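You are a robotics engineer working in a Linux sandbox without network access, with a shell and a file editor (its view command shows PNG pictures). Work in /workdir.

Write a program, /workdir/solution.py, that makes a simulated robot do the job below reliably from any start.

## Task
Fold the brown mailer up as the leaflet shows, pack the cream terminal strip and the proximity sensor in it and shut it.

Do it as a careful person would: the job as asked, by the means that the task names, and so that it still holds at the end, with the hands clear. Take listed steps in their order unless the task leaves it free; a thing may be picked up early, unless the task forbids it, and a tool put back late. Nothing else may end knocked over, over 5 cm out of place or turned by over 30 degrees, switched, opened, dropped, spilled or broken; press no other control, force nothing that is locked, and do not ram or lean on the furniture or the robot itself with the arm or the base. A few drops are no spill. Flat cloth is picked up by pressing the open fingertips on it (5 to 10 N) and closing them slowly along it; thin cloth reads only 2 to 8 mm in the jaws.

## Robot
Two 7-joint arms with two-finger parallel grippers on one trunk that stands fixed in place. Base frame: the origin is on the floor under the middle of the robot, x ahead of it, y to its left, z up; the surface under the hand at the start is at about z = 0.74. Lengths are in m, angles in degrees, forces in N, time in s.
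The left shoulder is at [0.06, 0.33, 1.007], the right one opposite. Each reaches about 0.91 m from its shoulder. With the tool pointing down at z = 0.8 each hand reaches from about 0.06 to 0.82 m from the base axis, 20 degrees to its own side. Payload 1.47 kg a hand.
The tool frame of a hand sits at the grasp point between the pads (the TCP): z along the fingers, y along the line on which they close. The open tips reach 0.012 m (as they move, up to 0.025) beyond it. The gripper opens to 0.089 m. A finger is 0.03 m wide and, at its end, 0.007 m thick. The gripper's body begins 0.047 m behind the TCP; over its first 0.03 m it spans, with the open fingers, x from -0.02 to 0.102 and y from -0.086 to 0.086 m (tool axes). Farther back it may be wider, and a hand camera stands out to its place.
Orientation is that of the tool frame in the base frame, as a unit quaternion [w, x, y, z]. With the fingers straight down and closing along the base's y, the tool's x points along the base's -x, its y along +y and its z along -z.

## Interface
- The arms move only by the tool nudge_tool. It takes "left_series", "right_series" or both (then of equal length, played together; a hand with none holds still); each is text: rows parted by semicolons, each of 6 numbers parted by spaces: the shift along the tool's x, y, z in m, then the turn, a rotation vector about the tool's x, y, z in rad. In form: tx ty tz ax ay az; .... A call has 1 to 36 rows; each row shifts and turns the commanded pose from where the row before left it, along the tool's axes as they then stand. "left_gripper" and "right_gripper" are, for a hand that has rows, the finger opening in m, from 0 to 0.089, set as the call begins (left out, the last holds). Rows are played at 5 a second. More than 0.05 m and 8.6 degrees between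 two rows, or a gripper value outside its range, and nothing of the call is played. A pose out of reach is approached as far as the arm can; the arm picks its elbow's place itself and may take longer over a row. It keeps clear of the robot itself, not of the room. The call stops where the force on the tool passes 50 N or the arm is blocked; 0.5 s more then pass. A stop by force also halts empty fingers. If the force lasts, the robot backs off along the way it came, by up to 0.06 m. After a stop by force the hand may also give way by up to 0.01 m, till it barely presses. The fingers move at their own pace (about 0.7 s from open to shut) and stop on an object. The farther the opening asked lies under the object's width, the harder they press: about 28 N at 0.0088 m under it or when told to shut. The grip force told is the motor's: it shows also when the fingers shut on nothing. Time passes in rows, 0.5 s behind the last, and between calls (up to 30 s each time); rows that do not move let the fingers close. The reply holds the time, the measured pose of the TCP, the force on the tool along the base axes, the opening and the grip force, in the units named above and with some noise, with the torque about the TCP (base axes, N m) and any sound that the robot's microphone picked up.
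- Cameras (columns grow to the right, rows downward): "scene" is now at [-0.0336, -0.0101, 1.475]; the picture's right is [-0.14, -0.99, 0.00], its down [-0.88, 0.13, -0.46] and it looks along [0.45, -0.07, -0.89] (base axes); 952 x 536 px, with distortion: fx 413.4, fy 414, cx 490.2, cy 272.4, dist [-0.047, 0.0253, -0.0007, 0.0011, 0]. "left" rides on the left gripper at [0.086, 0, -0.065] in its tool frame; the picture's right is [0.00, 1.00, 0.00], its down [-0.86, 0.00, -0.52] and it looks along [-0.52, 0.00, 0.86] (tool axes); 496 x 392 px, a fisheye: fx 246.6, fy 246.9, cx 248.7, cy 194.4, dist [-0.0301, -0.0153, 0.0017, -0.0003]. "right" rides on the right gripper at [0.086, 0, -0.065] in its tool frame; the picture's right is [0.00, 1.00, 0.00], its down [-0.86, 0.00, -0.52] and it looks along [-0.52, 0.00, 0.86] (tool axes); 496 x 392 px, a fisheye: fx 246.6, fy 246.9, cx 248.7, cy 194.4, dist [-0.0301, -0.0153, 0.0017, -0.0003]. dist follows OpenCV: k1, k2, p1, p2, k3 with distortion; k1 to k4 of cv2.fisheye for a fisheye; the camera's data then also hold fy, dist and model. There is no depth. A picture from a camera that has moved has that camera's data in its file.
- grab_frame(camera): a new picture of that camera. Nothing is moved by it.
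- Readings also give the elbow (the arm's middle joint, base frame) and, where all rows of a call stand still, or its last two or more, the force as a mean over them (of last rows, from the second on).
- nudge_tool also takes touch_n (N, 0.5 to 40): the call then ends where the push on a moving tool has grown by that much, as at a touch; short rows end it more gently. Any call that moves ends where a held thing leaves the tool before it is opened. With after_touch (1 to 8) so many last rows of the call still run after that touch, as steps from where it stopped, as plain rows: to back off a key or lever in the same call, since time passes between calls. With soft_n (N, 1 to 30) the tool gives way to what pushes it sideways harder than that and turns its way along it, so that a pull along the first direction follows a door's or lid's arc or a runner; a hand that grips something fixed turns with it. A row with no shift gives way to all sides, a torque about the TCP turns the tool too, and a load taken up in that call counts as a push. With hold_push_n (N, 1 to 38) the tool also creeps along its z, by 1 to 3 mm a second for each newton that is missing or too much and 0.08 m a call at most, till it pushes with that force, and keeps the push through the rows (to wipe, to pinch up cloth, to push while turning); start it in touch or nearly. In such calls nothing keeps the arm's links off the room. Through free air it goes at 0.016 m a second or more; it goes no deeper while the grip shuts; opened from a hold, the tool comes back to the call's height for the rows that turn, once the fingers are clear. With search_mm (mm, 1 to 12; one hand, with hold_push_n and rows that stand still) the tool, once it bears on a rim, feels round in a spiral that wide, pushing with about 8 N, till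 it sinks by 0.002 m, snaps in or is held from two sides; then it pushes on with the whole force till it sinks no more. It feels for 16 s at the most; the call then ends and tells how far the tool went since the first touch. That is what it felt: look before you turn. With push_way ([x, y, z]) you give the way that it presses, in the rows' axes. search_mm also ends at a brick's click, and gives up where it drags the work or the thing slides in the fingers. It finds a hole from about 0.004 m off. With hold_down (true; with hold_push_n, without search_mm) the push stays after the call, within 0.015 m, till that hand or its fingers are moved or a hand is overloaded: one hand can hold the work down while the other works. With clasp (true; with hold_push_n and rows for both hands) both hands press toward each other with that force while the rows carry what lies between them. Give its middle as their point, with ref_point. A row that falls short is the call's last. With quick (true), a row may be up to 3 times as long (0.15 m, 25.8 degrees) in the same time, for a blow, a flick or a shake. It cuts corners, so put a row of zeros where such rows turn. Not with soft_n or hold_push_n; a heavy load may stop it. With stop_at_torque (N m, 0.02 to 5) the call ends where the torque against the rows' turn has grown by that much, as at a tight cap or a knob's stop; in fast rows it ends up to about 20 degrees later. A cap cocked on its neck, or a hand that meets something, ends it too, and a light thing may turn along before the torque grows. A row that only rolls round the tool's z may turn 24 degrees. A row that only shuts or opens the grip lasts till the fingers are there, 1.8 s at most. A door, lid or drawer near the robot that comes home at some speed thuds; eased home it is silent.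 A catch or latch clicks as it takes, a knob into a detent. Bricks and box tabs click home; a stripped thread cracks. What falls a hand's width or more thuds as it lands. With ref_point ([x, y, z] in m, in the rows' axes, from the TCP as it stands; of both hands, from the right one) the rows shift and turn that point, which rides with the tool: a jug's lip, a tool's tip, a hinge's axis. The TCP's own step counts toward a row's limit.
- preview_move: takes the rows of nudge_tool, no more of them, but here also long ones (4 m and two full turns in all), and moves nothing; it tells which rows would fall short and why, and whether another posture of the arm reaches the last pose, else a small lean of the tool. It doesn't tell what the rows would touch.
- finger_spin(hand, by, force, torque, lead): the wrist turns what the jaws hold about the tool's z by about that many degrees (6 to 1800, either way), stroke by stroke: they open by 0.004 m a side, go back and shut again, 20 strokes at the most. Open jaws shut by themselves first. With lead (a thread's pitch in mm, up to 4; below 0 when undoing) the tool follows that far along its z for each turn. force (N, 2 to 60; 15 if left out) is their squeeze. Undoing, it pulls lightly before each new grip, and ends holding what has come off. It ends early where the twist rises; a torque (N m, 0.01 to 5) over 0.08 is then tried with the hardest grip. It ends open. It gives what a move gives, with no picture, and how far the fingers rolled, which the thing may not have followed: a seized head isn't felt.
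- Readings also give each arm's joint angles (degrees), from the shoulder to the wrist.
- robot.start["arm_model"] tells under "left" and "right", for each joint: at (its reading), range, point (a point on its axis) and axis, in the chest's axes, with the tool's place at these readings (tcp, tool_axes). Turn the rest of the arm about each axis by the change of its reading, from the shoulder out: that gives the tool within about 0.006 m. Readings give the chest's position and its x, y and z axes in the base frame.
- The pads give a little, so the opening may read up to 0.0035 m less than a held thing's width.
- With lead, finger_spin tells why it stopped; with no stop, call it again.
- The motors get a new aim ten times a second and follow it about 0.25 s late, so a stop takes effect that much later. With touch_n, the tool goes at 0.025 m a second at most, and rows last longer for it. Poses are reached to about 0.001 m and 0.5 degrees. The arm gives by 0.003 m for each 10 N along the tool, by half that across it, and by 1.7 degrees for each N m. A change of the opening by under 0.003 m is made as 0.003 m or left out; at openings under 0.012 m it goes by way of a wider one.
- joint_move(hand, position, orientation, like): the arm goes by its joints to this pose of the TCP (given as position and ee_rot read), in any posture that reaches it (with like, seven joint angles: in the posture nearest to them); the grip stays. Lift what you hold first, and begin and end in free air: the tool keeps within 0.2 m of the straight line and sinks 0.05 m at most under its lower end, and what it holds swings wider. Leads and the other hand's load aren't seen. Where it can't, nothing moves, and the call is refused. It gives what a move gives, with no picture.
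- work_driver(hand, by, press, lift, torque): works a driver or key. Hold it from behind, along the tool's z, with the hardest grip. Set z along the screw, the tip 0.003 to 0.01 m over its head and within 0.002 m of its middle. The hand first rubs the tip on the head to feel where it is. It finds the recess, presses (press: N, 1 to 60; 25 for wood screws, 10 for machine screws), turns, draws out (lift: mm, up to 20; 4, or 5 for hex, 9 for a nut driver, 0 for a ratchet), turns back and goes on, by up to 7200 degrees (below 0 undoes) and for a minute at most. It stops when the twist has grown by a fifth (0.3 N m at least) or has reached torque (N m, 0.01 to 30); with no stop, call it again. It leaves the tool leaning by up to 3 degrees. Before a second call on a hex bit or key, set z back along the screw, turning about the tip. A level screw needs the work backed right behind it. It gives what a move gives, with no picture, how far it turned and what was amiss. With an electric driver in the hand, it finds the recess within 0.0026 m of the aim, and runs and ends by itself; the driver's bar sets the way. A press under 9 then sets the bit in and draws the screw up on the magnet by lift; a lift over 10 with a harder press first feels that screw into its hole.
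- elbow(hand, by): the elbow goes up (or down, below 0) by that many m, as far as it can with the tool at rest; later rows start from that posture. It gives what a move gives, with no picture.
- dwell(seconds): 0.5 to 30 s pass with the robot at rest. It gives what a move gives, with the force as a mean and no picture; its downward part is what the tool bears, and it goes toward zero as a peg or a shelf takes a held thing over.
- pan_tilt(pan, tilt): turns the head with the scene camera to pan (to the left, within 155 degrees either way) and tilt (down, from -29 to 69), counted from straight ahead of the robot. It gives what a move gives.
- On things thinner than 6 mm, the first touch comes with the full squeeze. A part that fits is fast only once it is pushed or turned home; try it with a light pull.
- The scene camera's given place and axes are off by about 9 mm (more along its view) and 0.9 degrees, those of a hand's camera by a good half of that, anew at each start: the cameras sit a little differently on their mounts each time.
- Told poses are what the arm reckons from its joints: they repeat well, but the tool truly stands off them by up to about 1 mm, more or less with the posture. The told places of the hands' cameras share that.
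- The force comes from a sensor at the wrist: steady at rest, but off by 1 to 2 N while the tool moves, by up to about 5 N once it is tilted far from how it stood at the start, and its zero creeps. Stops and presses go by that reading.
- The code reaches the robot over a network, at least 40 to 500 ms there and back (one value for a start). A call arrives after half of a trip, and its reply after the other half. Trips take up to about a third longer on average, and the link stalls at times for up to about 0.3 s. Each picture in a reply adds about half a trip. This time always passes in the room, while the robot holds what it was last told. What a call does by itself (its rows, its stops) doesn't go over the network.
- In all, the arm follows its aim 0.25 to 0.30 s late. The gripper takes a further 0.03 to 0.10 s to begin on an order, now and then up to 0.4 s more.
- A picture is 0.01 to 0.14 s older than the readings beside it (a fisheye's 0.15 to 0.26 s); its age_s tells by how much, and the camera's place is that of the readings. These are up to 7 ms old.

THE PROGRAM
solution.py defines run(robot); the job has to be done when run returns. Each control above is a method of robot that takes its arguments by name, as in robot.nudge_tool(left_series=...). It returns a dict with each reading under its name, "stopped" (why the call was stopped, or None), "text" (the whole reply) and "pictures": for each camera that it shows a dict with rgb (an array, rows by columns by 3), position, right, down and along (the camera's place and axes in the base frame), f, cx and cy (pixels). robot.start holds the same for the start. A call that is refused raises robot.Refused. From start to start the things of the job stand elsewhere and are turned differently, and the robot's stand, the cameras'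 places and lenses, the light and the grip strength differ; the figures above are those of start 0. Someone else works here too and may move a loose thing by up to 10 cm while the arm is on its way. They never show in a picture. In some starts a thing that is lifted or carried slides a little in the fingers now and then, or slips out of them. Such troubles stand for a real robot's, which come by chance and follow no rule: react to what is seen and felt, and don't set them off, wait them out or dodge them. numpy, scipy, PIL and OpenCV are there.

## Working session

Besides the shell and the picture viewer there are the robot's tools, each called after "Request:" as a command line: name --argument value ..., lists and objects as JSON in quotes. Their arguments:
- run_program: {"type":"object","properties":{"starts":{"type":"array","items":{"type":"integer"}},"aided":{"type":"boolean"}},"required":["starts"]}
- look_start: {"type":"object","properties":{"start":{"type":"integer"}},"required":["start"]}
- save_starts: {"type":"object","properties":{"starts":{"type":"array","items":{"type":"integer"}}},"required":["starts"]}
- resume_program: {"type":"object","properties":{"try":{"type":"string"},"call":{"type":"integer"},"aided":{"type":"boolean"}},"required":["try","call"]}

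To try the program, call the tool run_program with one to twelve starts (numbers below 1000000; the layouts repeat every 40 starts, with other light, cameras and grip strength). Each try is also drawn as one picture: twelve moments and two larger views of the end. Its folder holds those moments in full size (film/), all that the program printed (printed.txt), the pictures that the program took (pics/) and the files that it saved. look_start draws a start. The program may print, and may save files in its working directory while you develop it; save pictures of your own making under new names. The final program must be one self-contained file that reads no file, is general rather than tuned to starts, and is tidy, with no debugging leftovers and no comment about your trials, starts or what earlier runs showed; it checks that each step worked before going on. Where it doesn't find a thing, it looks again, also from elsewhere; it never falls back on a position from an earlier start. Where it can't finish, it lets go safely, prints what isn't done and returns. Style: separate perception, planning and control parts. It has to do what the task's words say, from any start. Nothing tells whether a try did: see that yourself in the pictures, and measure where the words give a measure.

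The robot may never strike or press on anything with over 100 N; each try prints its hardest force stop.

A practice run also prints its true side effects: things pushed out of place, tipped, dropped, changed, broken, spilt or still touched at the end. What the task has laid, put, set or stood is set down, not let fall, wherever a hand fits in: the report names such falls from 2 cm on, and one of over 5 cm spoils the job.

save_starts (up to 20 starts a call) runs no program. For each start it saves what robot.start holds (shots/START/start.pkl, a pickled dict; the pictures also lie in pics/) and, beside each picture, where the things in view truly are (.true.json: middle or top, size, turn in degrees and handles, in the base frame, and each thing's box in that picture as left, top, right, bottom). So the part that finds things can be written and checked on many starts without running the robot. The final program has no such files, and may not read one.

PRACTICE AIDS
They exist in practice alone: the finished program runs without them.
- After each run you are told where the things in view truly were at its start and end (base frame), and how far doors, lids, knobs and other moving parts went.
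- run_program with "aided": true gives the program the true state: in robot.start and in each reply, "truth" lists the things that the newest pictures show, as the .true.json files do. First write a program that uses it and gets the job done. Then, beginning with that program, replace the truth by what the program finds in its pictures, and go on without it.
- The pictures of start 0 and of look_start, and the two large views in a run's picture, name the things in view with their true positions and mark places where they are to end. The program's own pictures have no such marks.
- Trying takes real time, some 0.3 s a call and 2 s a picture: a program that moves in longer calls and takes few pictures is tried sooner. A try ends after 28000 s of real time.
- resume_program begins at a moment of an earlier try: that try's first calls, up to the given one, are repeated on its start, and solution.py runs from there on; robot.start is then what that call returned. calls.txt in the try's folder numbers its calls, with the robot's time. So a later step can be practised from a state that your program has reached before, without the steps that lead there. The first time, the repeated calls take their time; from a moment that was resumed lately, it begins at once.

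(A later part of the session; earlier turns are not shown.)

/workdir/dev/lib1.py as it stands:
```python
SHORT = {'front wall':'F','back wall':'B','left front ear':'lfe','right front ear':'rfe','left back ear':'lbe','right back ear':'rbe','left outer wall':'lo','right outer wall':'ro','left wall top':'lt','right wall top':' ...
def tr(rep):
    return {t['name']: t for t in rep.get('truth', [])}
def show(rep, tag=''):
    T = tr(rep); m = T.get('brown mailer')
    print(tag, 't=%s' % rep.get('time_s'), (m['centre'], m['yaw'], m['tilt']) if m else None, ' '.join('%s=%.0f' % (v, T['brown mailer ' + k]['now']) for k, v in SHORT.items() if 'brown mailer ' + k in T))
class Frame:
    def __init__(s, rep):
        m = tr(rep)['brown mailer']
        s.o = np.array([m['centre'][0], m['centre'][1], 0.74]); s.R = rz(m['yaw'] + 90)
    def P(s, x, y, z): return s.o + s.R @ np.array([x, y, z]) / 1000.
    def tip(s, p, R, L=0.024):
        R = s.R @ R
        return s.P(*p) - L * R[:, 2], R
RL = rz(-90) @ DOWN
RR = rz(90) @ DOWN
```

View /workdir/runs/004_start6/film.png

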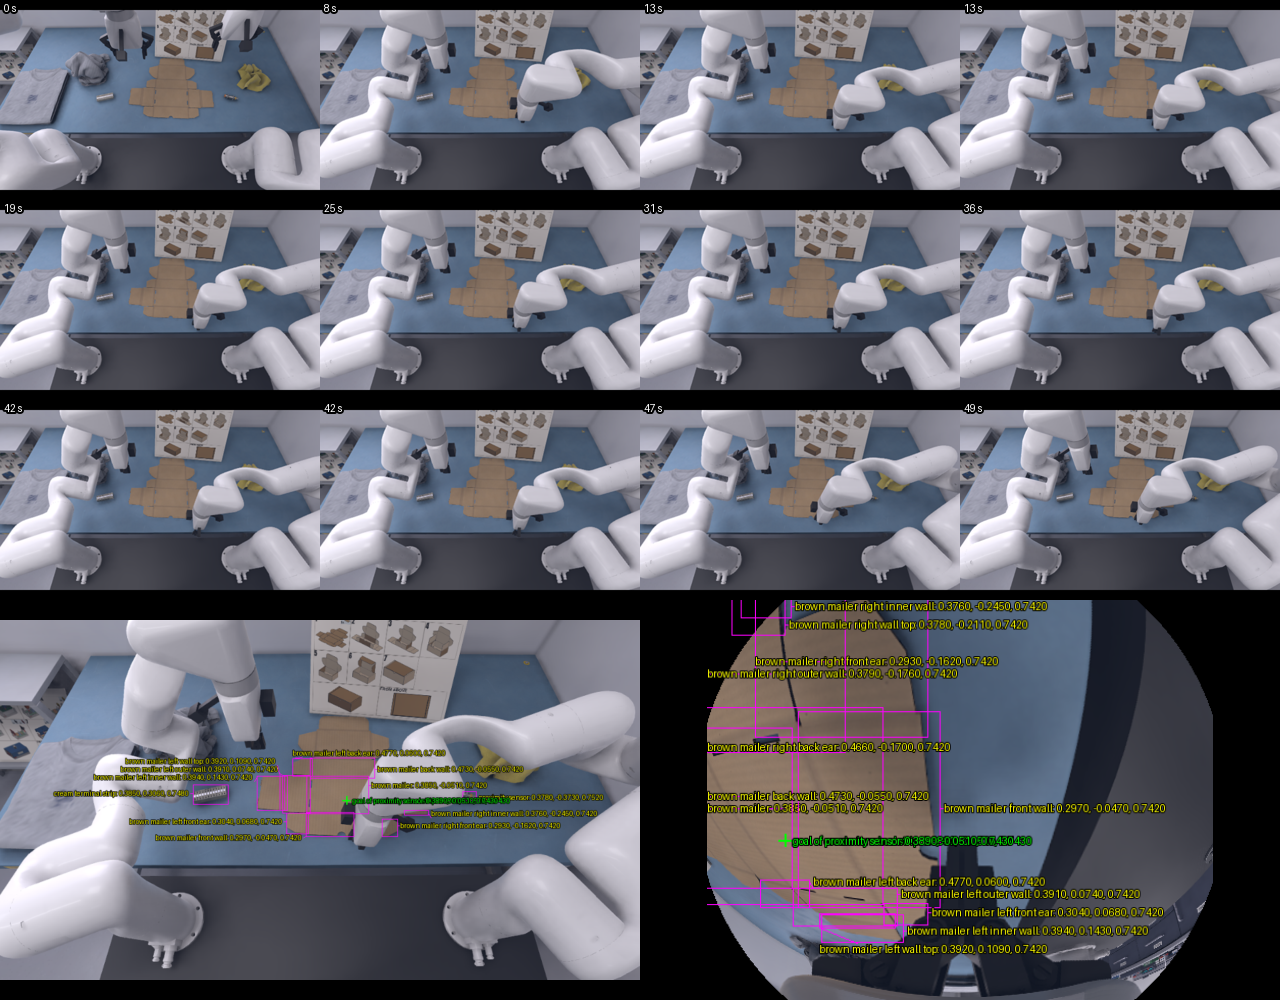

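```bash
cd /workdir; cat > dev/lib0.py <<'EOF'
import re, pickle
import numpy as np, cv2
from scipy.spatial.transform import Rotation as Rot
np.set_printoptions(suppress=True, precision=1, linewidth=200)

def quat_to_R(q):
    return Rot.from_quat([q[1], q[2], q[3], q[0]]).as_matrix()
def R_to_quat(R):
    x, y, z, w = Rot.from_matrix(R).as_quat(); return [float(w), float(x), float(y), float(z)]
def unit(v):
    v = np.asarray(v, float); return v / np.linalg.norm(v)
def frame(z, x):
    z = unit(z); x = np.asarray(x, float); x = unit(x - z * (x @ z)); return np.column_stack([x, np.cross(z, x), z])
def turn(axis, deg):
    a = np.radians(deg); x, y, z = axis
    K = np.array([[0, -z, y], [z, 0, -x], [-y, x, 0]], float)
    return np.eye(3) + np.sin(a) * K + (1 - np.cos(a)) * K @ K
def rx(d): return turn((1, 0, 0), d)
def ry(d): return turn((0, 1, 0), d)
def rz(d): return turn((0, 0, 1), d)
def rotvec(R): return Rot.from_matrix(R).as_rotvec()
DOWN = np.diag([-1., 1, -1])

class Kin:
    REST = np.array([-30., 0, 0, 110, 0, 70, 0])
    def __init__(s, start, h):
        m = start['arm_model'][h]
        C = np.array(start['chest axes']).T; c = np.array(start['chest position'])
        s.at = np.array(m['at']); s.lim = np.array(m['range'])
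        s.pt = np.array(m['point']) @ C.T + c
        s.ax = np.array([unit(C @ a) for a in m['axis']])
        s.tcp = C @ m['tcp'] + c
        s.R0 = Rot.from_matrix(C @ np.array(m['tool_axes']).T).as_matrix()
    def fk(s, q):
        R = np.eye(3); t = np.zeros(3); P = []; A = []
        for i in range(7):
            P.append(R @ s.pt[i] + t); A.append(R @ s.ax[i])
            Ri = turn(s.ax[i], q[i] - s.at[i])
            t = t + R @ (s.pt[i] - Ri @ s.pt[i]); R = R @ Ri
        return R @ s.tcp + t, R @ s.R0, np.array(P), np.array(A)
    def ik(s, p, R, q0, rest=None, W=np.array([.3, 1, 1, .2, .6, .2, .02]), iters=80):
        q = np.array(q0, float)
        for k in range(iters):
            t, Q, P, A = s.fk(q)
            e = np.r_[p - t, 0.3 * rotvec(R @ Q.T)]
            J = np.vstack([np.cross(A, t - P).T, 0.3 * A.T])
            Ji = J.T @ np.linalg.inv(J @ J.T + 1e-5 * np.eye(6))
            d = Ji @ e
            if rest is not None and k < iters - 8:
                d += (np.eye(7) - Ji @ J) @ (0.5 * W * np.radians(rest - q))
            d = np.degrees(d); d *= min(1, 15 / max(1e-9, abs(d).max()))
            q = np.clip(q + d, s.lim[:, 0] + 2, s.lim[:, 1] - 2)
            if rest is None and np.linalg.norm(e) < 1e-5: break
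        t, Q, _, _ = s.fk(q)
        return q, np.linalg.norm(np.r_[p - t, 0.3 * rotvec(R @ Q.T)])
    def posture(s, p, R):
        best = None
        for j7 in (-110, 0, 110):
            q0 = s.REST.copy(); q0[6] = j7
            q, e = s.ik(p, R, q0, s.REST)
            c = 1e4 * e + np.abs(q - s.REST)[:6].sum() * 0.01 + max(0, abs(q[6]) - 140) * .1
            if best is None or c < best[0]: best = c, q, e
        return best[1]

KNOWN = re.compile(r'^(time_s|chest|head pan|(left|right)_(position|ee_rot|wrist|opening|finger|joint|elbow)|(left|right) joints allow)')
class Rig:
    def __init__(s, robot):
        s.r = robot; s.last = robot.start; s.quiet = False
        st = robot.start if 'arm_model' in robot.start else pickle.loads(MODEL)
        s.kin = {h: Kin(st, h) for h in ('left', 'right')}
        s.cmd = {h: s.pose(h) for h in ('left', 'right')}
    def pose(s, h):
        return np.array(s.last[h + '_position']), quat_to_R(s.last[h + '_ee_rot'])
    def F(s, h): return np.array(s.last[h + '_wrist_force'])
    def take(s, rep):
        s.last = rep
        for l in rep['text'].split('\n'):
            if not KNOWN.match(l) and 'as much as was asked' not in l: print('   !', l)
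        return rep
    def log(s, h):
        p, R = s.pose(h); c, C = s.cmd[h]
        if not s.quiet: print('  ', h[0], 'err', (p - c) * 1000, '%.1f' % np.degrees(np.linalg.norm(rotvec(R.T @ C))), 'F', s.F(h), 'q', np.round(s.last[h + '_joint angles']).astype(int), 'o %.1f' % (1000 * s.last[h + '_opening']))
    def jump(s, h, pose, like=None):
        q = s.kin[h].posture(*pose) if like is None else like
        s.take(s.r.joint_move(hand=h, position=[float(v) for v in pose[0]], orientation=R_to_quat(pose[1]), like=[float(v) for v in q]))
        s.cmd[h] = pose; s.log(h); return s.last
    def path(s, h, wps, step, rot):
        p, R = s.cmd[h]; out = []
        for q, Q in wps:
            q = np.asarray(q, float); rv = rotvec(R.T @ Q)
            n = max(1, int(np.ceil(max(np.linalg.norm(q - p) / step, np.degrees(np.linalg.norm(rv)) / rot) - 1e-6)))
            out += [(p + (q - p) * i / n, R @ Rot.from_rotvec(rv * i / n).as_matrix()) for i in range(1, n + 1)]
            p, R = q, Q
        return out
    def play(s, paths, grips={}, **kw):
        n = max(len(v) for v in paths.values())
        paths = {h: v + [v[-1]] * (n - len(v)) for h, v in paths.items()}
        for i in range(0, n, 36):
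            a = {}; seq = {}
            for h, v in paths.items():
                seq[h] = [s.cmd[h]] + v[i:i + 36]
                a[h + '_series'] = '; '.join(' '.join('%.6f' % x for x in np.r_[R.T @ (q - p), rotvec(R.T @ Q)]) for (p, R), (q, Q) in zip(seq[h], seq[h][1:]))
                if grips.get(h) is not None: a[h + '_gripper'] = grips[h]
            rep = s.take(s.r.nudge_tool(**a, **kw))
            for h in paths:
                s.cmd[h] = seq[h][-1]
                if rep['stopped']:
                    m = re.search(r'row (\d+)', rep['stopped'])
                    if m and 'line' in rep['stopped']:
                        (p, R), (q, Q) = seq[h][int(m[1]) - 1], seq[h][int(m[1])]
                        d = q - p; t = (s.pose(h)[0] - p) @ d / max(d @ d, 1e-12)
                        s.cmd[h] = p + t * d, R @ Rot.from_rotvec(rotvec(R.T @ Q) * np.clip(t, -1, 1)).as_matrix()
                    else: s.cmd[h] = s.pose(h)
            if rep['stopped']: break
        for h in paths: s.log(h)
        return s.last
    def go(s, h, wps, grip=None, step=0.03, rot=7, **kw):
        return s.play({h: s.path(h, wps, step, rot)}, {h: grip}, **kw)
    def shift(s, h, d, **kw):
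        p, R = s.cmd[h]
        return s.go(h, [(p + np.asarray(d), R)], **kw)
    def grip(s, h, o): return s.play({h: [s.cmd[h]] * 2}, {h: o})
    def wait(s, t=0.5): return s.take(s.r.dwell(seconds=t))
    def snap(s, cam, name):
        rep = s.r.grab_frame(camera=cam)
        pic = rep['pictures'][cam]
        pickle.dump((pic, {k: v for k, v in rep.items() if k != 'pictures'}, {k: v for k, v in s.last.items() if k != 'pictures'}), open(name + '.pkl', 'wb'))
        cv2.imwrite(name + '.png', pic['rgb'][..., ::-1])
        return rep
EOF
cat > dev/mk.sh <<'EOF'
#!/bin/bash
# usage: mk.sh exp.py
cd /workdir; cat dev/lib0.py dev/lib1.py $1 > solution.py
EOF
chmod +x dev/mk.sh
cat > dev/e.py <<'EOF'

def run(robot):
    g = Rig(robot); M = Frame(robot.start); show(robot.start)
    HL = rx(-25) @ RL; W = RR
    g.grip('left', 0); g.grip('right', 0)
    g.jump('left', M.tip((35, 100, 150), HL))
    g.jump('right', M.tip((-135, -60, 120), W))
    g.go('left', [M.tip((35, 45, 20), HL)])
    r = g.go('left', [M.tip((35, 45, 0), HL)], step=0.003, touch_n=3); print(r['left_position'])
    g.shift('left', [0, 0, -0.004])
    g.go('right', [M.tip((-135, -60, 8), W)])
    r = g.go('right', [M.tip((-135, -60, -5), W)], step=0.002, touch_n=2); print(r['right_position'])
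    z0 = (r['right_position'][2] - 0.74 - 0.024) * 1000
    g.go('right', [M.tip((-135, -60, z0 + 1.0), W)])
    r = g.go('right', [M.tip((-115, -60, z0 + 1.0), W)], step=0.001, touch_n=2.5); show(r)
    p = M.R.T @ (np.array(r['right_position']) - M.o) * 1000; print('contact', p)
    x0 = p[0]
    robot.grab_frame(camera='scene')
    for a in (0, 3, 6, 10, 15, 20, 30):
        t = np.radians(a)
        r = g.go('right', [M.tip((x0 + 61 * (1 - np.cos(t)) + 1.5, -60, z0 + 1 + 61 * np.sin(t)), W)], step=0.002); show(r, a)
    g.snap('scene', 's1'); g.snap('left', 'l1')
EOF
dev/mk.sh dev/e.py; python3 -c "
import pickle,time
from solution import *
s=pickle.load(open('shots/6/start.pkl','rb'))
for h,R,y in [('left',RL,.1),('right',RR,-.1)]:
    k=Kin(s,h); print(k.fk(s[h+'_joint angles'])[:2], s[h+'_position'], quat_to_R(s[h+'_ee_rot']))
    t=time.time(); print(k.posture(np.array([.35,y,.8]),R),time.time()-t)
"
```

```text
(array([0.4, 0.1, 1.1]), array([[-1.,  0.,  0.],
       [ 0.,  1.,  0.],
       [-0.,  0., -1.]])) [0.3766, 0.1075, 1.0646] [[-1.  0.  0.]
 [ 0.  1.  0.]
 [ 0.  0. -1.]]
[ 22.7  -0.3  15.8 149.2   0.2  31.1 128.3] 0.04877495765686035
(array([ 0.4, -0.2,  1.1]), array([[-1.,  0.,  0.],
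       [ 0.,  1.,  0.],
       [-0.,  0., -1.]])) [0.3957, -0.2409, 1.0832] [[-1.  0.  0.]
 [ 0.  1.  0.]
 [-0.  0. -1.]]
[ 22.7  -0.4  15.8 149.3   0.2  31.1 128.3] 0.04854536056518555
```

Request:
run_program --starts '[6]' --aided true

```text
start 6: the program ran to its end; ended at 38 s after 21 calls; force stops 0; side effects: spares box is still touched; picture: runs/005_start6/film.png
truly, at the start (base frame, m): brown mailer middle [0.385, -0.051, 0.741], turned -93.0 degrees; cream terminal strip middle [0.385, 0.306, 0.748], turned -76.0 degrees; brown mailer inside top [0.389, -0.051, 0.743], turned -93.0 degrees; proximity sensor middle [0.378, -0.373, 0.752], turned -107.0 degrees; brown mailer left wall top middle [0.392, 0.109, 0.741], turned to 0.0 degrees (shut 90.0, open 0.0); brown mailer left outer wall middle [0.391, 0.074, 0.741], turned to -0.0 degrees (shut 90.0, open 0.0); brown mailer left inner wall middle [0.394, 0.143, 0.741], turned to 0.0 degrees (shut 90.0, open 0.0); brown mailer left front ear middle [0.304, 0.068, 0.741], turned to -0.0 degrees (shut 90.0, open 0.0); brown mailer left back ear middle [0.477, 0.06, 0.741], turned to 0.0 degrees (shut 90.0, open 0.0); brown mailer right inner wall middle [0.376, -0.245, 0.741], turned to 0.0 degrees (shut 90.0, open 0.0); brown mailer right wall top middle [0.378, -0.211, 0.741], turned to 0.0 degrees (shut 90.0, open 0.0); brown mailer right outer wall middle [0.379, -0.176, 0.741], turned to -0.0 degrees (shut 90.0, open 0.0); brown mailer right back ear middle [0.466, -0.17, 0.741], turned to 0.0 degrees (shut 90.0, open 0.0); brown mailer right front ear middle [0.293, -0.162, 0.741], turned to -0.0 degrees (shut 90.0, open 0.0); brown mailer front wall middle [0.297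, -0.047, 0.741], turned to 0.0 degrees (shut 90.0, open 0.0); brown mailer back wall middle [0.473, -0.055, 0.741], turned to -0.0 degrees (shut 90.0, open 0.0)
truly, at the end (base frame, m): brown mailer middle [0.386, -0.051, 0.742], turned -92.0 degrees; cream terminal strip middle [0.385, 0.306, 0.748], turned -76.0 degrees; brown mailer inside top [0.39, -0.051, 0.743], turned -92.0 degrees; proximity sensor middle [0.378, -0.373, 0.752], turned -107.0 degrees; brown mailer back wall middle [0.475, -0.055, 0.741], turned to 0.0 degrees (shut 90.0, open 0.0); brown mailer left outer wall middle [0.392, 0.074, 0.742], turned to 0.0 degrees (shut 90.0, open 0.0); brown mailer right front ear middle [0.295, -0.162, 0.742], turned to 0.0 degrees (shut 90.0, open 0.0); brown mailer left back ear middle [0.478, 0.06, 0.742], turned to 0.0 degrees (shut 90.0, open 0.0); brown mailer front wall middle [0.299, -0.048, 0.742], turned to -0.0 degrees (shut 90.0, open 0.0); brown mailer left wall top middle [0.393, 0.108, 0.742], turned to -0.0 degrees (shut 90.0, open 0.0); brown mailer left front ear middle [0.305, 0.067, 0.742], turned to 0.0 degrees (shut 90.0, open 0.0); brown mailer right outer wall middle [0.381, -0.176, 0.742], turned to -0.0 degrees (shut 90.0, open 0.0); brown mailer left inner wall middle [0.395, 0.143, 0.742], turned to -0.0 degrees (shut 90.0, open 0.0); brown mailer left lid wing middle [0.566, 0.046, 0.742], turned to 0.0 degrees (shut 90.0, open 0.0); brown mailer lid middle [0.561, -0.059, 0.741], turned to 0.0 degrees (shut 90.0, open 0.0); brown mailer right wall top middle [0.38, -0.211, 0.742], turned to -0.0 degrees (shut 90.0, open 0.0)
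truly, parts that move: brown mailer left wall top turns from 90 (shut) to 0 (open) degrees: 0 at the start, 0 to 0 on the way, -0 at the end; brown mailer left outer wall turns from 90 (shut) to 0 (open) degrees: -0 at the start, -0 to -0 on the way, 0 at the end; brown mailer left inner wall turns from 90 (shut) to 0 (open) degrees: 0 at the start, 0 to 0 on the way, -0 at the end; brown mailer left front ear turns from 90 (shut) to 0 (open) degrees: -0 at the start, -0 to -0 on the way, 0 at the end; brown mailer left back ear turns from 90 (shut) to 0 (open) degrees: 0 at the start, 0 to 0 on the way, 0 at the end; brown mailer right inner wall turns from 90 (shut) to 0 (open) degrees: 0 at the start, 0 to 0 on the way, 0 at the end; brown mailer right wall top turns from 90 (shut) to 0 (open) degrees: 0 at the start, 0 to 0 on the way, -0 at the end; brown mailer right outer wall turns from 90 (shut) to 0 (open) degrees: -0 at the start, -0 to -0 on the way, -0 at the end
n force: [0.0, 0.0, 0.03]
   ! right_mean force: [-0.01, -0.02, -0.01]
   r err [0. 0. 0.] 0.0 F [-0.2 -0.1 -0.1] q [  76  -40  -42  121  -25   90 -139] o 0.0
   l err [-0.  -0.2 -0.5] 0.2 F [ 0.2  0.4 -0.4] q [ 21  -4   7 136  35  43  91] o 0.0
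   r err [-0.1  0.2 -0.1] 0.3 F [-0.1  0.1  0. ] q [ 36 -30  15 158  10  51 136] o 0.0
   l err [ 0.1 -0.7 -0.1] 0.2 F [ 0.   0.5 -0.1] q [ 21  18  18 134  46  21  82] o 0.0
   l err [-0.1 -0.   0. ] 0.1 F [0.3 0.8 0.6] q [ 20  20  19 133  47  19  81] o 0.0
[0.4227, 0.0022, 0.7715]
   l err [-0.  -0.1  3.7] 0.1 F [-2.5  2.3  8.3] q [ 20  20  19 133  47  19  81] o 0.0
   r err [-0.2  0.5  0.1] 0.2 F [ 0.1 -0.1  0.1] q [ 32  -8  20 165   7  23 138] o 0.0
   r err [-0.7  0.5  0. ] 0.1 F [0.1 0.  0. ] q [ 32  -6  20 165   6  21 139] o 0.0
[0.2463, -0.1034, 0.7649]
   r err [0.3 0.4 0.1] 0.1 F [-0.1  0.3 -0.1] q [ 32  -6  20 165   6  21 139] o 0.0
   r err [0.  0.8 0.2] 0.1 F [ 0.  -0.1  0.6] q [ 31  -5  19 163   5  22 138] o 0.0
 t=27.6 ([0.386, -0.051, 0.742], -93.0, 0) F=-0 B=0 lfe=0 rfe=0 lbe=0 lo=0 ro=0 lt=-0 rt=0 li=-0 lid=-0 lw=0
contact [-123.7  -59.2   26.1]
   r err [-1.   0.7  0. ] 0.2 F [-0.4 -0.2  0.1] q [ 31  -5  19 163   5  22 138] o 0.0
0 t=28.9 ([0.386, -0.051, 0.742], -92.0, 0) F=-0 B=0 lfe=0 rfe=0 lbe=0 lo=0 ro=0 lt=-0 rt=0 li=-0 lid=0 lw=0
   r err [-1.   0.4 -0.1] 0.1 F [ 0.  -0.1  0. ] q [ 31  -6  19 163   5  22 138] o 0.0
3 t=30.1 ([0.386, -0.051, 0.742], -92.0, 0) F=-0 B=0 lfe=0 rfe=0 lbe=0 lo=0 ro=0 lt=-0 rt=-0 li=-0 lid=0 lw=0
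   r err [-0.3  0.5  0. ] 0.1 F [-0.2  0.  -0.1] q [ 31  -7  19 163   6  23 137] o 0.0
6 t=31.2 ([0.386, -0.051, 0.742], -92.0, 0) F=-0 B=0 lfe=0 rfe=0 lbe=0 lo=0 ro=0 lt=-0 rt=-0 li=-0 lid=0 lw=0
   r err [-0.2  0.4  0.3] 0.1 F [0.  0.1 0.2] q [ 31  -8  19 163   6  24 137] o 0.0
10 t=32.5 ([0.386, -0.051, 0.742], -92.0, 0) F=-0 B=0 lfe=0 rfe=0 lbe=0 lo=0 ro=0 lt=-0 rt=-0 li=-0 lid=0 lw=0
   r err [-0.2  0.2 -0.7] 0.1 F [0.  0.1 0. ] q [ 31  -9  18 163   7  26 136] o 0.0
15 t=33.9 ([0.386, -0.051, 0.742], -92.0, 0) F=-0 B=0 lfe=0 rfe=0 lbe=0 lo=0 ro=-0 lt=-0 rt=-0 li=-0 lid=0 lw=0
   r err [-0.8  0.1 -0.4] 0.3 F [-0.3  0.1 -0.1] q [ 31 -10  18 163   7  27 136] o 0.0
20 t=35.2 ([0.386, -0.051, 0.742], -92.0, 0) F=-0 B=0 lfe=0 rfe=0 lbe=0 lo=0 ro=-0 lt=-0 rt=-0 li=-0 lid=0 lw=0
   r err [-1.3  0.4  0.2] 0.1 F [-0.2  0.1 -0.1] q [ 31 -12  18 162   8  29 135] o 0.0
30 t=37.2 ([0.386, -0.051, 0.742], -92.0, 0) F=-0 B=0 lfe=0 rfe=0 lbe=0 lo=0 ro=-0 lt=-0 rt=-0 li=-0 lid=0 lw=0
```

```bash
cd /workdir; sed -i 's/|(left|right) joints allow)/|(left|right)_mean|(left|right) joints allow)/' dev/lib0.py
cat >> dev/lib1.py <<'EOF'
def tipof(g, M, h, L=0.024, cmd=False):
    p, R = g.cmd[h] if cmd else g.pose(h)
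    return M.R.T @ (p + L * R[:, 2] - M.o) * 1000
def hold(g, M, h, x, y, R, f=0.005):
    g.go(h, [M.tip((x, y, 20), R)])
    g.go(h, [M.tip((x, y, -2), R)], step=0.003, touch_n=3)
    g.shift(h, [0, 0, -f])
EOF
cat > dev/e.py <<'EOF'

def run(robot):
    g = Rig(robot); M = Frame(robot.start); show(robot.start)
    HL = rx(-20) @ RL; W = RR
    g.quiet = True
    g.grip('left', 0); g.grip('right', 0)
    g.jump('left', M.tip((35, 60, 150), HL))
    g.jump('right', M.tip((-135, -30, 120), W))
    hold(g, M, 'left', 35, -10, HL)
    g.go('right', [M.tip((-135, -30, 8), W)])
    r = g.go('right', [M.tip((-135, -30, -5), W)], step=0.002, touch_n=2)
    z0 = tipof(g, M, 'right')[2]
    g.go('right', [M.tip((-127, -30, z0 + 0.7), W)])
    g.quiet = False
    robot.grab_frame(camera='scene')
    way = [float(v) for v in W.T @ [1, 0, 0]]
    r = g.play({'right': [g.cmd['right']] * 5}, hold_push_n=3, push_way=way); show(r, tipof(g, M, 'right'))
    for a in range(5):
        g.cmd['right'] = g.pose('right')
        r = g.shift('right', [0, 0, 0.004], step=0.001, hold_push_n=3, push_way=way); show(r, tipof(g, M, 'right'))
    g.snap('scene', 's1'); g.snap('left', 'l1')
EOF
dev/mk.sh dev/e.py
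```

```text
(no output)
```

Request:
run_program --starts '[6]' --aided true

```text
start 6: the program ran to its end; ended at 35 s after 19 calls; force stops 0; side effects: spares box is still touched; picture: runs/006_start6/film.png
truly, at the start (base frame, m): brown mailer middle [0.385, -0.051, 0.741], turned -93.0 degrees; cream terminal strip middle [0.385, 0.306, 0.748], turned -76.0 degrees; brown mailer inside top [0.389, -0.051, 0.743], turned -93.0 degrees; proximity sensor middle [0.378, -0.373, 0.752], turned -107.0 degrees; brown mailer left wall top middle [0.392, 0.109, 0.741], turned to 0.0 degrees (shut 90.0, open 0.0); brown mailer left outer wall middle [0.391, 0.074, 0.741], turned to -0.0 degrees (shut 90.0, open 0.0); brown mailer left inner wall middle [0.394, 0.143, 0.741], turned to 0.0 degrees (shut 90.0, open 0.0); brown mailer left front ear middle [0.304, 0.068, 0.741], turned to -0.0 degrees (shut 90.0, open 0.0); brown mailer left back ear middle [0.477, 0.06, 0.741], turned to 0.0 degrees (shut 90.0, open 0.0); brown mailer right inner wall middle [0.376, -0.245, 0.741], turned to 0.0 degrees (shut 90.0, open 0.0); brown mailer right wall top middle [0.378, -0.211, 0.741], turned to 0.0 degrees (shut 90.0, open 0.0); brown mailer right outer wall middle [0.379, -0.176, 0.741], turned to -0.0 degrees (shut 90.0, open 0.0); brown mailer right back ear middle [0.466, -0.17, 0.741], turned to 0.0 degrees (shut 90.0, open 0.0); brown mailer right front ear middle [0.293, -0.162, 0.741], turned to -0.0 degrees (shut 90.0, open 0.0); brown mailer front wall middle [0.297, -0.047, 0.741], turned to 0.0 degrees (shut 90.0, open 0.0); brown mailer back wall middle [0.473, -0.055, 0.741], turned to -0.0 degrees (shut 90.0, open 0.0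)
truly, at the end (base frame, m): brown mailer middle [0.386, -0.052, 0.742], turned -93.0 degrees; cream terminal strip middle [0.385, 0.306, 0.748], turned -76.0 degrees; brown mailer inside top [0.39, -0.052, 0.743], turned -93.0 degrees; proximity sensor middle [0.378, -0.373, 0.752], turned -107.0 degrees; brown mailer front wall middle [0.298, -0.048, 0.742], turned to -0.0 degrees (shut 90.0, open 0.0); brown mailer back wall middle [0.474, -0.056, 0.741], turned to 0.0 degrees (shut 90.0, open 0.0); brown mailer right front ear middle [0.294, -0.162, 0.742], turned to 0.0 degrees (shut 90.0, open 0.0); brown mailer right back ear middle [0.467, -0.17, 0.742], turned to 0.0 degrees (shut 90.0, open 0.0); brown mailer left back ear middle [0.478, 0.059, 0.742], turned to 0.0 degrees (shut 90.0, open 0.0); brown mailer right outer wall middle [0.38, -0.176, 0.742], turned to 0.0 degrees (shut 90.0, open 0.0); brown mailer left outer wall middle [0.392, 0.073, 0.742], turned to 0.0 degrees (shut 90.0, open 0.0); brown mailer lid middle [0.56, -0.06, 0.741], turned to -0.0 degrees (shut 90.0, open 0.0); brown mailer left front ear middle [0.305, 0.067, 0.742], turned to 0.0 degrees (shut 90.0, open 0.0); brown mailer right wall top middle [0.379, -0.211, 0.742], turned to -0.0 degrees (shut 90.0, open 0.0); brown mailer left wall top middle [0.393, 0.108, 0.742], turned to -0.0 degrees (shut 90.0, open 0.0); brown mailer right lid wing middle [0.556, -0.165, 0.742], turned to 0.0 degrees (shut 90.0, open 0.0)
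truly, parts that move: brown mailer left wall top turns from 90 (shut) to 0 (open) degrees: 0 at the start, 0 to 0 on the way, -0 at the end; brown mailer left outer wall turns from 90 (shut) to 0 (open) degrees: -0 at the start, -0 to -0 on the way, 0 at the end; brown mailer left inner wall turns from 90 (shut) to 0 (open) degrees: 0 at the start, 0 to 0 on the way, 0 at the end; brown mailer left front ear turns from 90 (shut) to 0 (open) degrees: -0 at the start, -0 to -0 on the way, 0 at the end; brown mailer left back ear turns from 90 (shut) to 0 (open) degrees: 0 at the start, 0 to 0 on the way, 0 at the end; brown mailer right inner wall turns from 90 (shut) to 0 (open) degrees: 0 at the start, 0 to 0 on the way, 0 at the end; brown mailer right wall top turns from 90 (shut) to 0 (open) degrees: 0 at the start, 0 to 0 on the way, -0 at the end; brown mailer right outer wall turns from 90 (shut) to 0 (open) degrees: -0 at the start, -0 to -0 on the way, 0 at the end
 t=0.0 ([0.385, -0.051, 0.741], -93.0, 0) F=0 B=-0 lfe=-0 rfe=-0 lbe=0 rbe=0 lo=-0 ro=-0 lt=0 rt=0 li=0 ri=0
   r err [4.  0.  1.1] 0.2 F [-2.2  0.   3. ] q [ 30  -1  22 159   1  22 144] o 0.0
[-123.   -29.7    2.8] t=26.8 ([0.386, -0.052, 0.742], -93.0, 0) F=-0 B=0 lfe=0 rfe=0 lbe=0 rbe=0 lo=0 ro=0 lt=-0 rt=-0 lid=0 rw=0
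   r err [ 2.3  0.2 -1.7] 0.0 F [-0.2  0.  -0.2] q [ 30  -2  21 158   2  23 143] o 0.0
[-120.7  -29.4    5.1] t=28.4 ([0.386, -0.052, 0.742], -93.0, 0) F=-0 B=0 lfe=0 rfe=0 lbe=0 rbe=0 lo=0 ro=0 lt=-0 rt=-0 lid=0 rw=0
   r err [ 4.  -1.1  0.4] 0.0 F [-0.2  0.3  0. ] q [ 30  -2  21 158   2  24 142] o 0.0
[-116.7  -30.3    9.5] t=29.9 ([0.386, -0.052, 0.742], -93.0, 0) F=-0 B=0 lfe=0 rfe=0 lbe=0 rbe=0 lo=0 ro=0 lt=-0 rt=-0 lid=0 rw=0
   r err [ 5.3  0.3 -0.5] 0.0 F [ 0.  -0.1  0. ] q [ 30  -2  21 157   2  25 141] o 0.0
[-111.4  -29.7   13. ] t=31.5 ([0.386, -0.052, 0.742], -93.0, 0) F=-0 B=0 lfe=0 rfe=0 lbe=0 rbe=0 lo=0 ro=0 lt=-0 rt=-0 lid=-0 rw=0
   r err [ 4.9 -0.3  0.3] 0.1 F [ 0.  -0.1 -0.1] q [ 30  -3  20 157   3  26 141] o 0.0
[-106.5  -29.7   17.3] t=33.1 ([0.386, -0.052, 0.742], -93.0, 0) F=-0 B=0 lfe=0 rfe=0 lbe=0 rbe=0 lo=0 ro=0 lt=-0 rt=-0 lid=-0 rw=0
   r err [ 5.1 -0.2  0.4] 0.1 F [-0.4  0.  -0.1] q [ 29  -3  20 156   3  27 140] o 0.0
[-101.4  -29.7   21.7] t=34.7 ([0.386, -0.052, 0.742], -93.0, 0) F=-0 B=0 lfe=0 rfe=0 lbe=0 rbe=0 lo=0 ro=0 lt=-0 rt=-0 lid=-0 rw=0
```

```bash
cd /workdir; cat >> dev/lib1.py <<'EOF'
def tiplen(o):
    # linkage: radius 55 mm
    return 0.0245 + (np.sqrt(0.055**2 - (o / 2 - 0.009)**2) - np.sqrt(0.055**2 - 0.009**2))
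def at(M, p, R, off):
    R = M.R @ R
    return M.P(*p) - R @ np.asarray(off), R
def where(g, M, h, off):
    p, R = g.pose(h)
    return M.R.T @ (p + R @ np.asarray(off) - M.o) * 1000
EOF
cat > dev/e.py <<'EOF'

def run(robot):
    g = Rig(robot); M = Frame(robot.start); show(robot.start)
    HL = rx(-20) @ RL
    g.quiet = True
    o = 0.06
    g.grip('left', 0); g.grip('right', o)
    g.jump('left', M.tip((40, 60, 150), HL))
    g.jump('right', M.tip((-135, -30, 120), RR))
    hold(g, M, 'left', 45, 10, HL)
    off = [0, o / 2, tiplen(o)]
    for phi in (8, 15):
        W = ry(-phi) @ RR
        g.go('right', [at(M, (-124, -30, 12), W, off)])
        r = g.go('right', [at(M, (-124, -30, -5), W, off)], step=0.002, touch_n=2)
        z0 = where(g, M, 'right', off)[2]; print('z0', z0)
        g.go('right', [at(M, (-120, -30, z0 + 0.2), W, off)])
        g.quiet = False
        robot.grab_frame(camera='scene')
        way = [float(v) for v in W.T @ [1, 0, 0]]
        r = g.play({'right': [g.cmd['right']] * 5}, hold_push_n=3, push_way=way); show(r, where(g, M, 'right', off))
        for a in range(3):
            g.cmd['right'] = g.pose('right')
            r = g.shift('right', [0, 0, 0.004], step=0.001, hold_push_n=3, push_way=way); show(r, where(g, M, 'right', off))
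        g.cmd['right'] = g.pose('right')
        g.snap('scene', 's%d' % phi); g.snap('right', 'r%d' % phi)
        g.quiet = True
        g.shift('right', [-0.02, 0, 0])
        show(g.last)
EOF
dev/mk.sh dev/e.py
```

```text
(no output)
```

Request:
run_program --starts '[6]' --aided true

```text
start 6: the program ran to its end; ended at 46 s after 29 calls; force stops 0; side effects: spares box is still touched; picture: runs/007_start6/film.png
truly, at the start (base frame, m): brown mailer middle [0.385, -0.051, 0.741], turned -93.0 degrees; cream terminal strip middle [0.385, 0.306, 0.748], turned -76.0 degrees; brown mailer inside top [0.389, -0.051, 0.743], turned -93.0 degrees; proximity sensor middle [0.378, -0.373, 0.752], turned -107.0 degrees; brown mailer left wall top middle [0.392, 0.109, 0.741], turned to 0.0 degrees (shut 90.0, open 0.0); brown mailer left outer wall middle [0.391, 0.074, 0.741], turned to -0.0 degrees (shut 90.0, open 0.0); brown mailer left inner wall middle [0.394, 0.143, 0.741], turned to 0.0 degrees (shut 90.0, open 0.0); brown mailer left front ear middle [0.304, 0.068, 0.741], turned to -0.0 degrees (shut 90.0, open 0.0); brown mailer left back ear middle [0.477, 0.06, 0.741], turned to 0.0 degrees (shut 90.0, open 0.0); brown mailer right inner wall middle [0.376, -0.245, 0.741], turned to 0.0 degrees (shut 90.0, open 0.0); brown mailer right wall top middle [0.378, -0.211, 0.741], turned to 0.0 degrees (shut 90.0, open 0.0); brown mailer right outer wall middle [0.379, -0.176, 0.741], turned to -0.0 degrees (shut 90.0, open 0.0); brown mailer right back ear middle [0.466, -0.17, 0.741], turned to 0.0 degrees (shut 90.0, open 0.0); brown mailer right front ear middle [0.293, -0.162, 0.741], turned to -0.0 degrees (shut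 90.0, open 0.0); brown mailer front wall middle [0.297, -0.047, 0.741], turned to 0.0 degrees (shut 90.0, open 0.0); brown mailer back wall middle [0.473, -0.055, 0.741], turned to -0.0 degrees (shut 90.0, open 0.0)
truly, at the end (base frame, m): brown mailer middle [0.389, -0.052, 0.741], turned -92.0 degrees; cream terminal strip middle [0.385, 0.306, 0.748], turned -76.0 degrees; brown mailer inside top [0.393, -0.052, 0.743], turned -92.0 degrees; proximity sensor middle [0.378, -0.373, 0.752], turned -107.0 degrees; brown mailer front wall middle [0.301, -0.048, 0.742], turned to 0.5 degrees (shut 90.0, open 0.0); brown mailer back wall middle [0.477, -0.056, 0.741], turned to -0.0 degrees (shut 90.0, open 0.0); brown mailer right front ear middle [0.297, -0.163, 0.742], turned to 0.0 degrees (shut 90.0, open 0.0); brown mailer left back ear middle [0.48, 0.059, 0.742], turned to 0.0 degrees (shut 90.0, open 0.0); brown mailer left outer wall middle [0.394, 0.073, 0.742], turned to 0.0 degrees (shut 90.0, open 0.0); brown mailer lid middle [0.563, -0.06, 0.742], turned to 0.0 degrees (shut 90.0, open 0.0); brown mailer right back ear middle [0.47, -0.171, 0.742], turned to 0.0 degrees (shut 90.0, open 0.0); brown mailer right outer wall middle [0.383, -0.177, 0.742], turned to 0.0 degrees (shut 90.0, open 0.0); brown mailer left wall top middle [0.396, 0.108, 0.742], turned to -0.0 degrees (shut 90.0, open 0.0); brown mailer left front ear middle [0.307, 0.067, 0.742], turned to 0.0 degrees (shut 90.0, open 0.0); brown mailer left lid wing middle [0.568, 0.046, 0.742], turned to 0.0 degrees (shut 90.0, open 0.0); brown mailer right wall top middle [0.382, -0.212, 0.742], turned to -0.0 degrees (shut 90.0, open 0.0)
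truly, parts that move: brown mailer left wall top turns from 90 (shut) to 0 (open) degrees: 0 at the start, 0 to 0 on the way, -0 at the end; brown mailer left outer wall turns from 90 (shut) to 0 (open) degrees: -0 at the start, -0 to -0 on the way, 0 at the end; brown mailer left inner wall turns from 90 (shut) to 0 (open) degrees: 0 at the start, 0 to 0 on the way, 0 at the end; brown mailer left front ear turns from 90 (shut) to 0 (open) degrees: -0 at the start, -0 to -0 on the way, 0 at the end; brown mailer left back ear turns from 90 (shut) to 0 (open) degrees: 0 at the start, 0 to 0 on the way, 0 at the end; brown mailer right inner wall turns from 90 (shut) to 0 (open) degrees: 0 at the start, 0 to 0 on the way, 0 at the end; brown mailer right wall top turns from 90 (shut) to 0 (open) degrees: 0 at the start, 0 to 0 on the way, -0 at the end; brown mailer right outer wall turns from 90 (shut) to 0 (open) degrees: -0 at the start, -0 to -0 on the way, 0 at the end
 t=0.0 ([0.385, -0.051, 0.741], -93.0, 0) F=0 B=-0 lfe=-0 rfe=-0 lbe=0 rbe=0 lo=-0 ro=-0 lt=0 rt=0 li=0 ri=0
z0 1.2666255045815644
   r err [ 4.  -0.  -0.2] 0.2 F [-2.1  0.3  0.5] q [ 22   1  25 158 -23  17 162] o 60.5
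[-116.   -29.7    1.2] t=27.0 ([0.387, -0.052, 0.742], -93.0, 0) F=-0 B=0 lfe=0 rfe=0 lbe=0 rbe=0 lo=0 ro=0 lt=-0 rt=-0 lid=0 lw=0
   r err [ 1.4  0.  -0.1] 0.1 F [-2.5  0.2 -0.3] q [ 22   0  26 158 -21  18 160] o 60.5
[-114.6  -29.7    5.1] t=28.6 ([0.388, -0.052, 0.743], -93.0, 1) F=1 B=1 lfe=0 rfe=0 lbe=0 rbe=0 lo=0 ro=0 lt=-0 rt=-0 lid=0 lw=0
   r err [ 0.7  0.1 -0.2] 0.0 F [-2.7  0.  -0.5] q [ 22  -1  26 158 -19  18 158] o 60.5
[-113.9  -29.5    8.9] t=30.1 ([0.389, -0.052, 0.743], -93.0, 2) F=1 B=2 lfe=0 rfe=0 lbe=0 rbe=0 lo=0 ro=0 lt=-0 rt=-0 lid=0 lw=0
   r err [0.8 0.1 0.6] 0.0 F [-0.3  0.3  0. ] q [ 22  -2  26 158 -17  19 157] o 60.0
[-113.1  -29.4   13.5] t=31.7 ([0.388, -0.052, 0.741], -92.0, 0) F=1 B=-0 lfe=0 rfe=0 lbe=0 rbe=0 lo=0 ro=0 lt=-0 rt=-0 lid=0 lw=0
 t=33.3 ([0.389, -0.052, 0.741], -92.0, 0) F=1 B=-0 lfe=0 rfe=0 lbe=0 rbe=0 lo=0 ro=0 lt=-0 rt=-0 lid=0 lw=0
z0 1.5971779394666763
   r err [ 5.  -0.6  0.6] 0.2 F [-0.4  0.4  0.1] q [-29  -4  78 160 -34  14 175] o 60.0
[-115.1  -30.3    2.5] t=39.6 ([0.389, -0.052, 0.741], -92.0, 0) F=1 B=-0 lfe=0 rfe=0 lbe=0 rbe=0 lo=0 ro=0 lt=-0 rt=-0 lid=0 lw=0
   r err [ 3.3  0.1 -0.6] 0.0 F [-0.4  0.3  0.2] q [-24  -5  74 160 -30  14 172] o 60.0
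[-111.8  -30.1    5.9] t=41.1 ([0.389, -0.052, 0.741], -92.0, 0) F=0 B=-0 lfe=0 rfe=0 lbe=0 rbe=0 lo=0 ro=0 lt=-0 rt=-0 lid=0 lw=0
   r err [ 3.4 -0.4  0.2] 0.1 F [-0.5  0.1  0.3] q [-20  -6  69 160 -26  14 168] o 60.0
[-108.3  -30.3   10. ] t=42.7 ([0.389, -0.052, 0.741], -92.0, 0) F=0 B=-0 lfe=0 rfe=0 lbe=0 rbe=0 lo=0 ro=0 lt=-0 rt=-0 lid=0 lw=0
   r err [4.4 0.  0.5] 0.1 F [-0.5  0.2  0. ] q [-17  -7  66 160 -23  15 164] o 60.0
[-104.   -30.    14.6] t=44.4 ([0.389, -0.052, 0.741], -92.0, 0) F=0 B=-0 lfe=0 rfe=0 lbe=0 rbe=0 lo=0 ro=0 lt=-0 rt=-0 lid=0 lw=0
 t=45.9 ([0.389, -0.052, 0.741], -92.0, 0) F=0 B=-0 lfe=0 rfe=0 lbe=0 rbe=0 lo=0 ro=0 lt=-0 rt=-0 lid=0 lw=0
```

```bash
cd /workdir; cat > dev/e.py <<'EOF'

def run(robot):
    g = Rig(robot); M = Frame(robot.start); show(robot.start)
    HL = rx(-30) @ RL
    g.quiet = True
    o = 0.03
    g.grip('left', 0); g.grip('right', o)
    g.jump('left', M.tip((0, 60, 150), HL))
    g.jump('right', M.tip((-135, -30, 120), RR))
    hold(g, M, 'left', 0, 0, HL, 0.008)
    print('hold', g.F('left'))
    off = [0, o / 2, tiplen(o)]
    W = ry(-5) @ RR
    y = -20
    g.go('right', [at(M, (-124, y, 12), W, off)])
    r = g.go('right', [at(M, (-124, y, -5), W, off)], step=0.002, touch_n=2)
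    z0 = where(g, M, 'right', off)[2]; print('z0', z0)
    g.go('right', [at(M, (-121, y, z0 + 0.2), W, off)])
    robot.grab_frame(camera='scene')
    def sh(): 
        r = g.last; T = tr(r)
        print(where(g, M, 'right', off), g.F('right'), g.F('left'), T['brown mailer']['centre'], T['brown mailer']['tilt'], 'F', T['brown mailer front wall']['now'], r['right_opening'])
    for x, z in [(-118, 0.2), (-116, 0.2), (-115, 0.2), (-114.5, 3), (-114, 6), (-113, 10), (-111, 15), (-108, 20), (-100, 25), (-90, 30), (-80, 35), (-130, 35)]:
        g.go('right', [at(M, (x, y, z0 + z), W, off)], step=0.002); sh()
    g.wait(3); sh()
EOF
dev/mk.sh dev/e.py
```

```text
(no output)
```

Request:
run_program --starts '[6]' --aided true

```text
start 6: the program ran to its end; ended at 49 s after 24 calls; force stops 0; side effects: spares box is still touched; picture: runs/008_start6/film.png
truly, at the start (base frame, m): brown mailer middle [0.385, -0.051, 0.741], turned -93.0 degrees; cream terminal strip middle [0.385, 0.306, 0.748], turned -76.0 degrees; brown mailer inside top [0.389, -0.051, 0.743], turned -93.0 degrees; proximity sensor middle [0.378, -0.373, 0.752], turned -107.0 degrees; brown mailer left wall top middle [0.392, 0.109, 0.741], turned to 0.0 degrees (shut 90.0, open 0.0); brown mailer left outer wall middle [0.391, 0.074, 0.741], turned to -0.0 degrees (shut 90.0, open 0.0); brown mailer left inner wall middle [0.394, 0.143, 0.741], turned to 0.0 degrees (shut 90.0, open 0.0); brown mailer left front ear middle [0.304, 0.068, 0.741], turned to -0.0 degrees (shut 90.0, open 0.0); brown mailer left back ear middle [0.477, 0.06, 0.741], turned to 0.0 degrees (shut 90.0, open 0.0); brown mailer right inner wall middle [0.376, -0.245, 0.741], turned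 to 0.0 degrees (shut 90.0, open 0.0); brown mailer right wall top middle [0.378, -0.211, 0.741], turned to 0.0 degrees (shut 90.0, open 0.0); brown mailer right outer wall middle [0.379, -0.176, 0.741], turned to -0.0 degrees (shut 90.0, open 0.0); brown mailer right back ear middle [0.466, -0.17, 0.741], turned to 0.0 degrees (shut 90.0, open 0.0); brown mailer right front ear middle [0.293, -0.162, 0.741], turned to -0.0 degrees (shut 90.0, open 0.0); brown mailer front wall middle [0.297, -0.047, 0.741], turned to 0.0 degrees (shut 90.0, open 0.0); brown mailer back wall middle [0.473, -0.055, 0.741], turned to -0.0 degrees (shut 90.0, open 0.0)
truly, at the end (base frame, m): brown mailer middle [0.388, -0.052, 0.741], turned -92.0 degrees; cream terminal strip middle [0.385, 0.306, 0.748], turned -76.0 degrees; brown mailer inside top [0.392, -0.052, 0.743], turned -92.0 degrees; proximity sensor middle [0.378, -0.373, 0.752], turned -107.0 degrees; brown mailer front wall middle [0.3, -0.048, 0.742], turned to 0.8 degrees (shut 90.0, open 0.0); brown mailer back wall middle [0.476, -0.055, 0.741], turned to -0.0 degrees (shut 90.0, open 0.0); brown mailer left outer wall middle [0.393, 0.073, 0.742], turned to 0.0 degrees (shut 90.0, open 0.0); brown mailer right front ear middle [0.297, -0.163, 0.742], turned to 0.0 degrees (shut 90.0, open 0.0); brown mailer left front ear middle [0.306, 0.067, 0.742], turned to 0.0 degrees (shut 90.0, open 0.0); brown mailer left back ear middle [0.479, 0.059, 0.742], turned to 0.0 degrees (shut 90.0, open 0.0); brown mailer right outer wall middle [0.383, -0.177, 0.742], turned to 0.0 degrees (shut 90.0, open 0.0); brown mailer left wall top middle [0.395, 0.108, 0.742], turned to -0.0 degrees (shut 90.0, open 0.0); brown mailer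 right back ear middle [0.47, -0.17, 0.742], turned to 0.0 degrees (shut 90.0, open 0.0); brown mailer right wall top middle [0.382, -0.212, 0.742], turned to -0.0 degrees (shut 90.0, open 0.0); brown mailer lid middle [0.562, -0.059, 0.742], turned to 0.0 degrees (shut 90.0, open 0.0); brown mailer left inner wall middle [0.396, 0.142, 0.742], turned to -0.0 degrees (shut 90.0, open 0.0)
truly, parts that move: brown mailer left wall top turns from 90 (shut) to 0 (open) degrees: 0 at the start, 0 to 0 on the way, -0 at the end; brown mailer left outer wall turns from 90 (shut) to 0 (open) degrees: -0 at the start, -0 to -0 on the way, 0 at the end; brown mailer left inner wall turns from 90 (shut) to 0 (open) degrees: 0 at the start, 0 to 0 on the way, -0 at the end; brown mailer left front ear turns from 90 (shut) to 0 (open) degrees: -0 at the start, -0 to -0 on the way, 0 at the end; brown mailer left back ear turns from 90 (shut) to 0 (open) degrees: 0 at the start, 0 to 0 on the way, 0 at the end; brown mailer right inner wall turns from 90 (shut) to 0 (open) degrees: 0 at the start, 0 to 0 on the way, 0 at the end; brown mailer right wall top turns from 90 (shut) to 0 (open) degrees: 0 at the start, 0 to 0 on the way, -0 at the end; brown mailer right outer wall turns from 90 (shut) to 0 (open) degrees: -0 at the start, -0 to -0 on the way, 0 at the end
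 t=0.0 ([0.385, -0.051, 0.741], -93.0, 0) F=0 B=-0 lfe=-0 rfe=-0 lbe=0 rbe=0 lo=-0 ro=-0 lt=0 rt=0 li=0 ri=0
hold [-4.3  4.4 16.6]
z0 0.7881573620910354
[-118.2  -19.4    1.1] [-0.4  0.   0. ] [0.1 0.9 1.5] [0.386, -0.052, 0.741] 0 F 0.0 0.03
[-116.6  -20.1    1.1] [-1.1  0.4  0.2] [0.3 0.6 1.2] [0.387, -0.052, 0.742] 0 F 0.0 0.03
[-116.2  -20.2    1.1] [-2.3  0.2  0.7] [0.6 0.5 1.4] [0.387, -0.052, 0.741] 0 F -0.0 0.0305
[-115.2  -19.7    3.5] [-2.1 -0.3 -0.6] [1.2 1.2 1.8] [0.388, -0.052, 0.742] 0 F 2.1 0.0305
[-114.5  -19.7    6.5] [-2.8  0.  -1.1] [1.1 0.9 2.8] [0.388, -0.052, 0.742] 0 F 3.6 0.0305
[-113.3  -19.5   10.9] [-0.4  0.2 -0.1] [-0.3  0.9  1.7] [0.388, -0.052, 0.741] 0 F 0.8 0.03
[-111.2  -19.7   16.8] [-0.3 -0.1  0.2] [-0.4  0.7  1.4] [0.388, -0.052, 0.741] 0 F 0.8 0.03
[-108.7  -19.6   21.2] [-0.4 -0.1  0. ] [-0.3  0.7  1.5] [0.388, -0.052, 0.741] 0 F 0.8 0.03
[-100.7  -20.    26.9] [-0.1  0.2  0.2] [-0.4  0.7  1.4] [0.388, -0.052, 0.741] 0 F 0.8 0.03
[-90.7 -19.9  31. ] [-0.2  0.   0.1] [-0.3  0.8  1.4] [0.388, -0.052, 0.741] 0 F 0.8 0.03
[-80.7 -20.4  36.6] [-0.1  0.1 -0.1] [-0.3  0.5  1.3] [0.388, -0.052, 0.741] 0 F 0.8 0.03
[-130.9  -20.1   37.3] [-0.1  0.1 -0.1] [-0.5  0.6  1.7] [0.388, -0.052, 0.741] 0 F 0.8 0.03
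[-131.   -20.    37.3] [-0.2  0.   0. ] [-0.2  0.6  1.5] [0.388, -0.052, 0.741] 0 F 0.8 0.03
```

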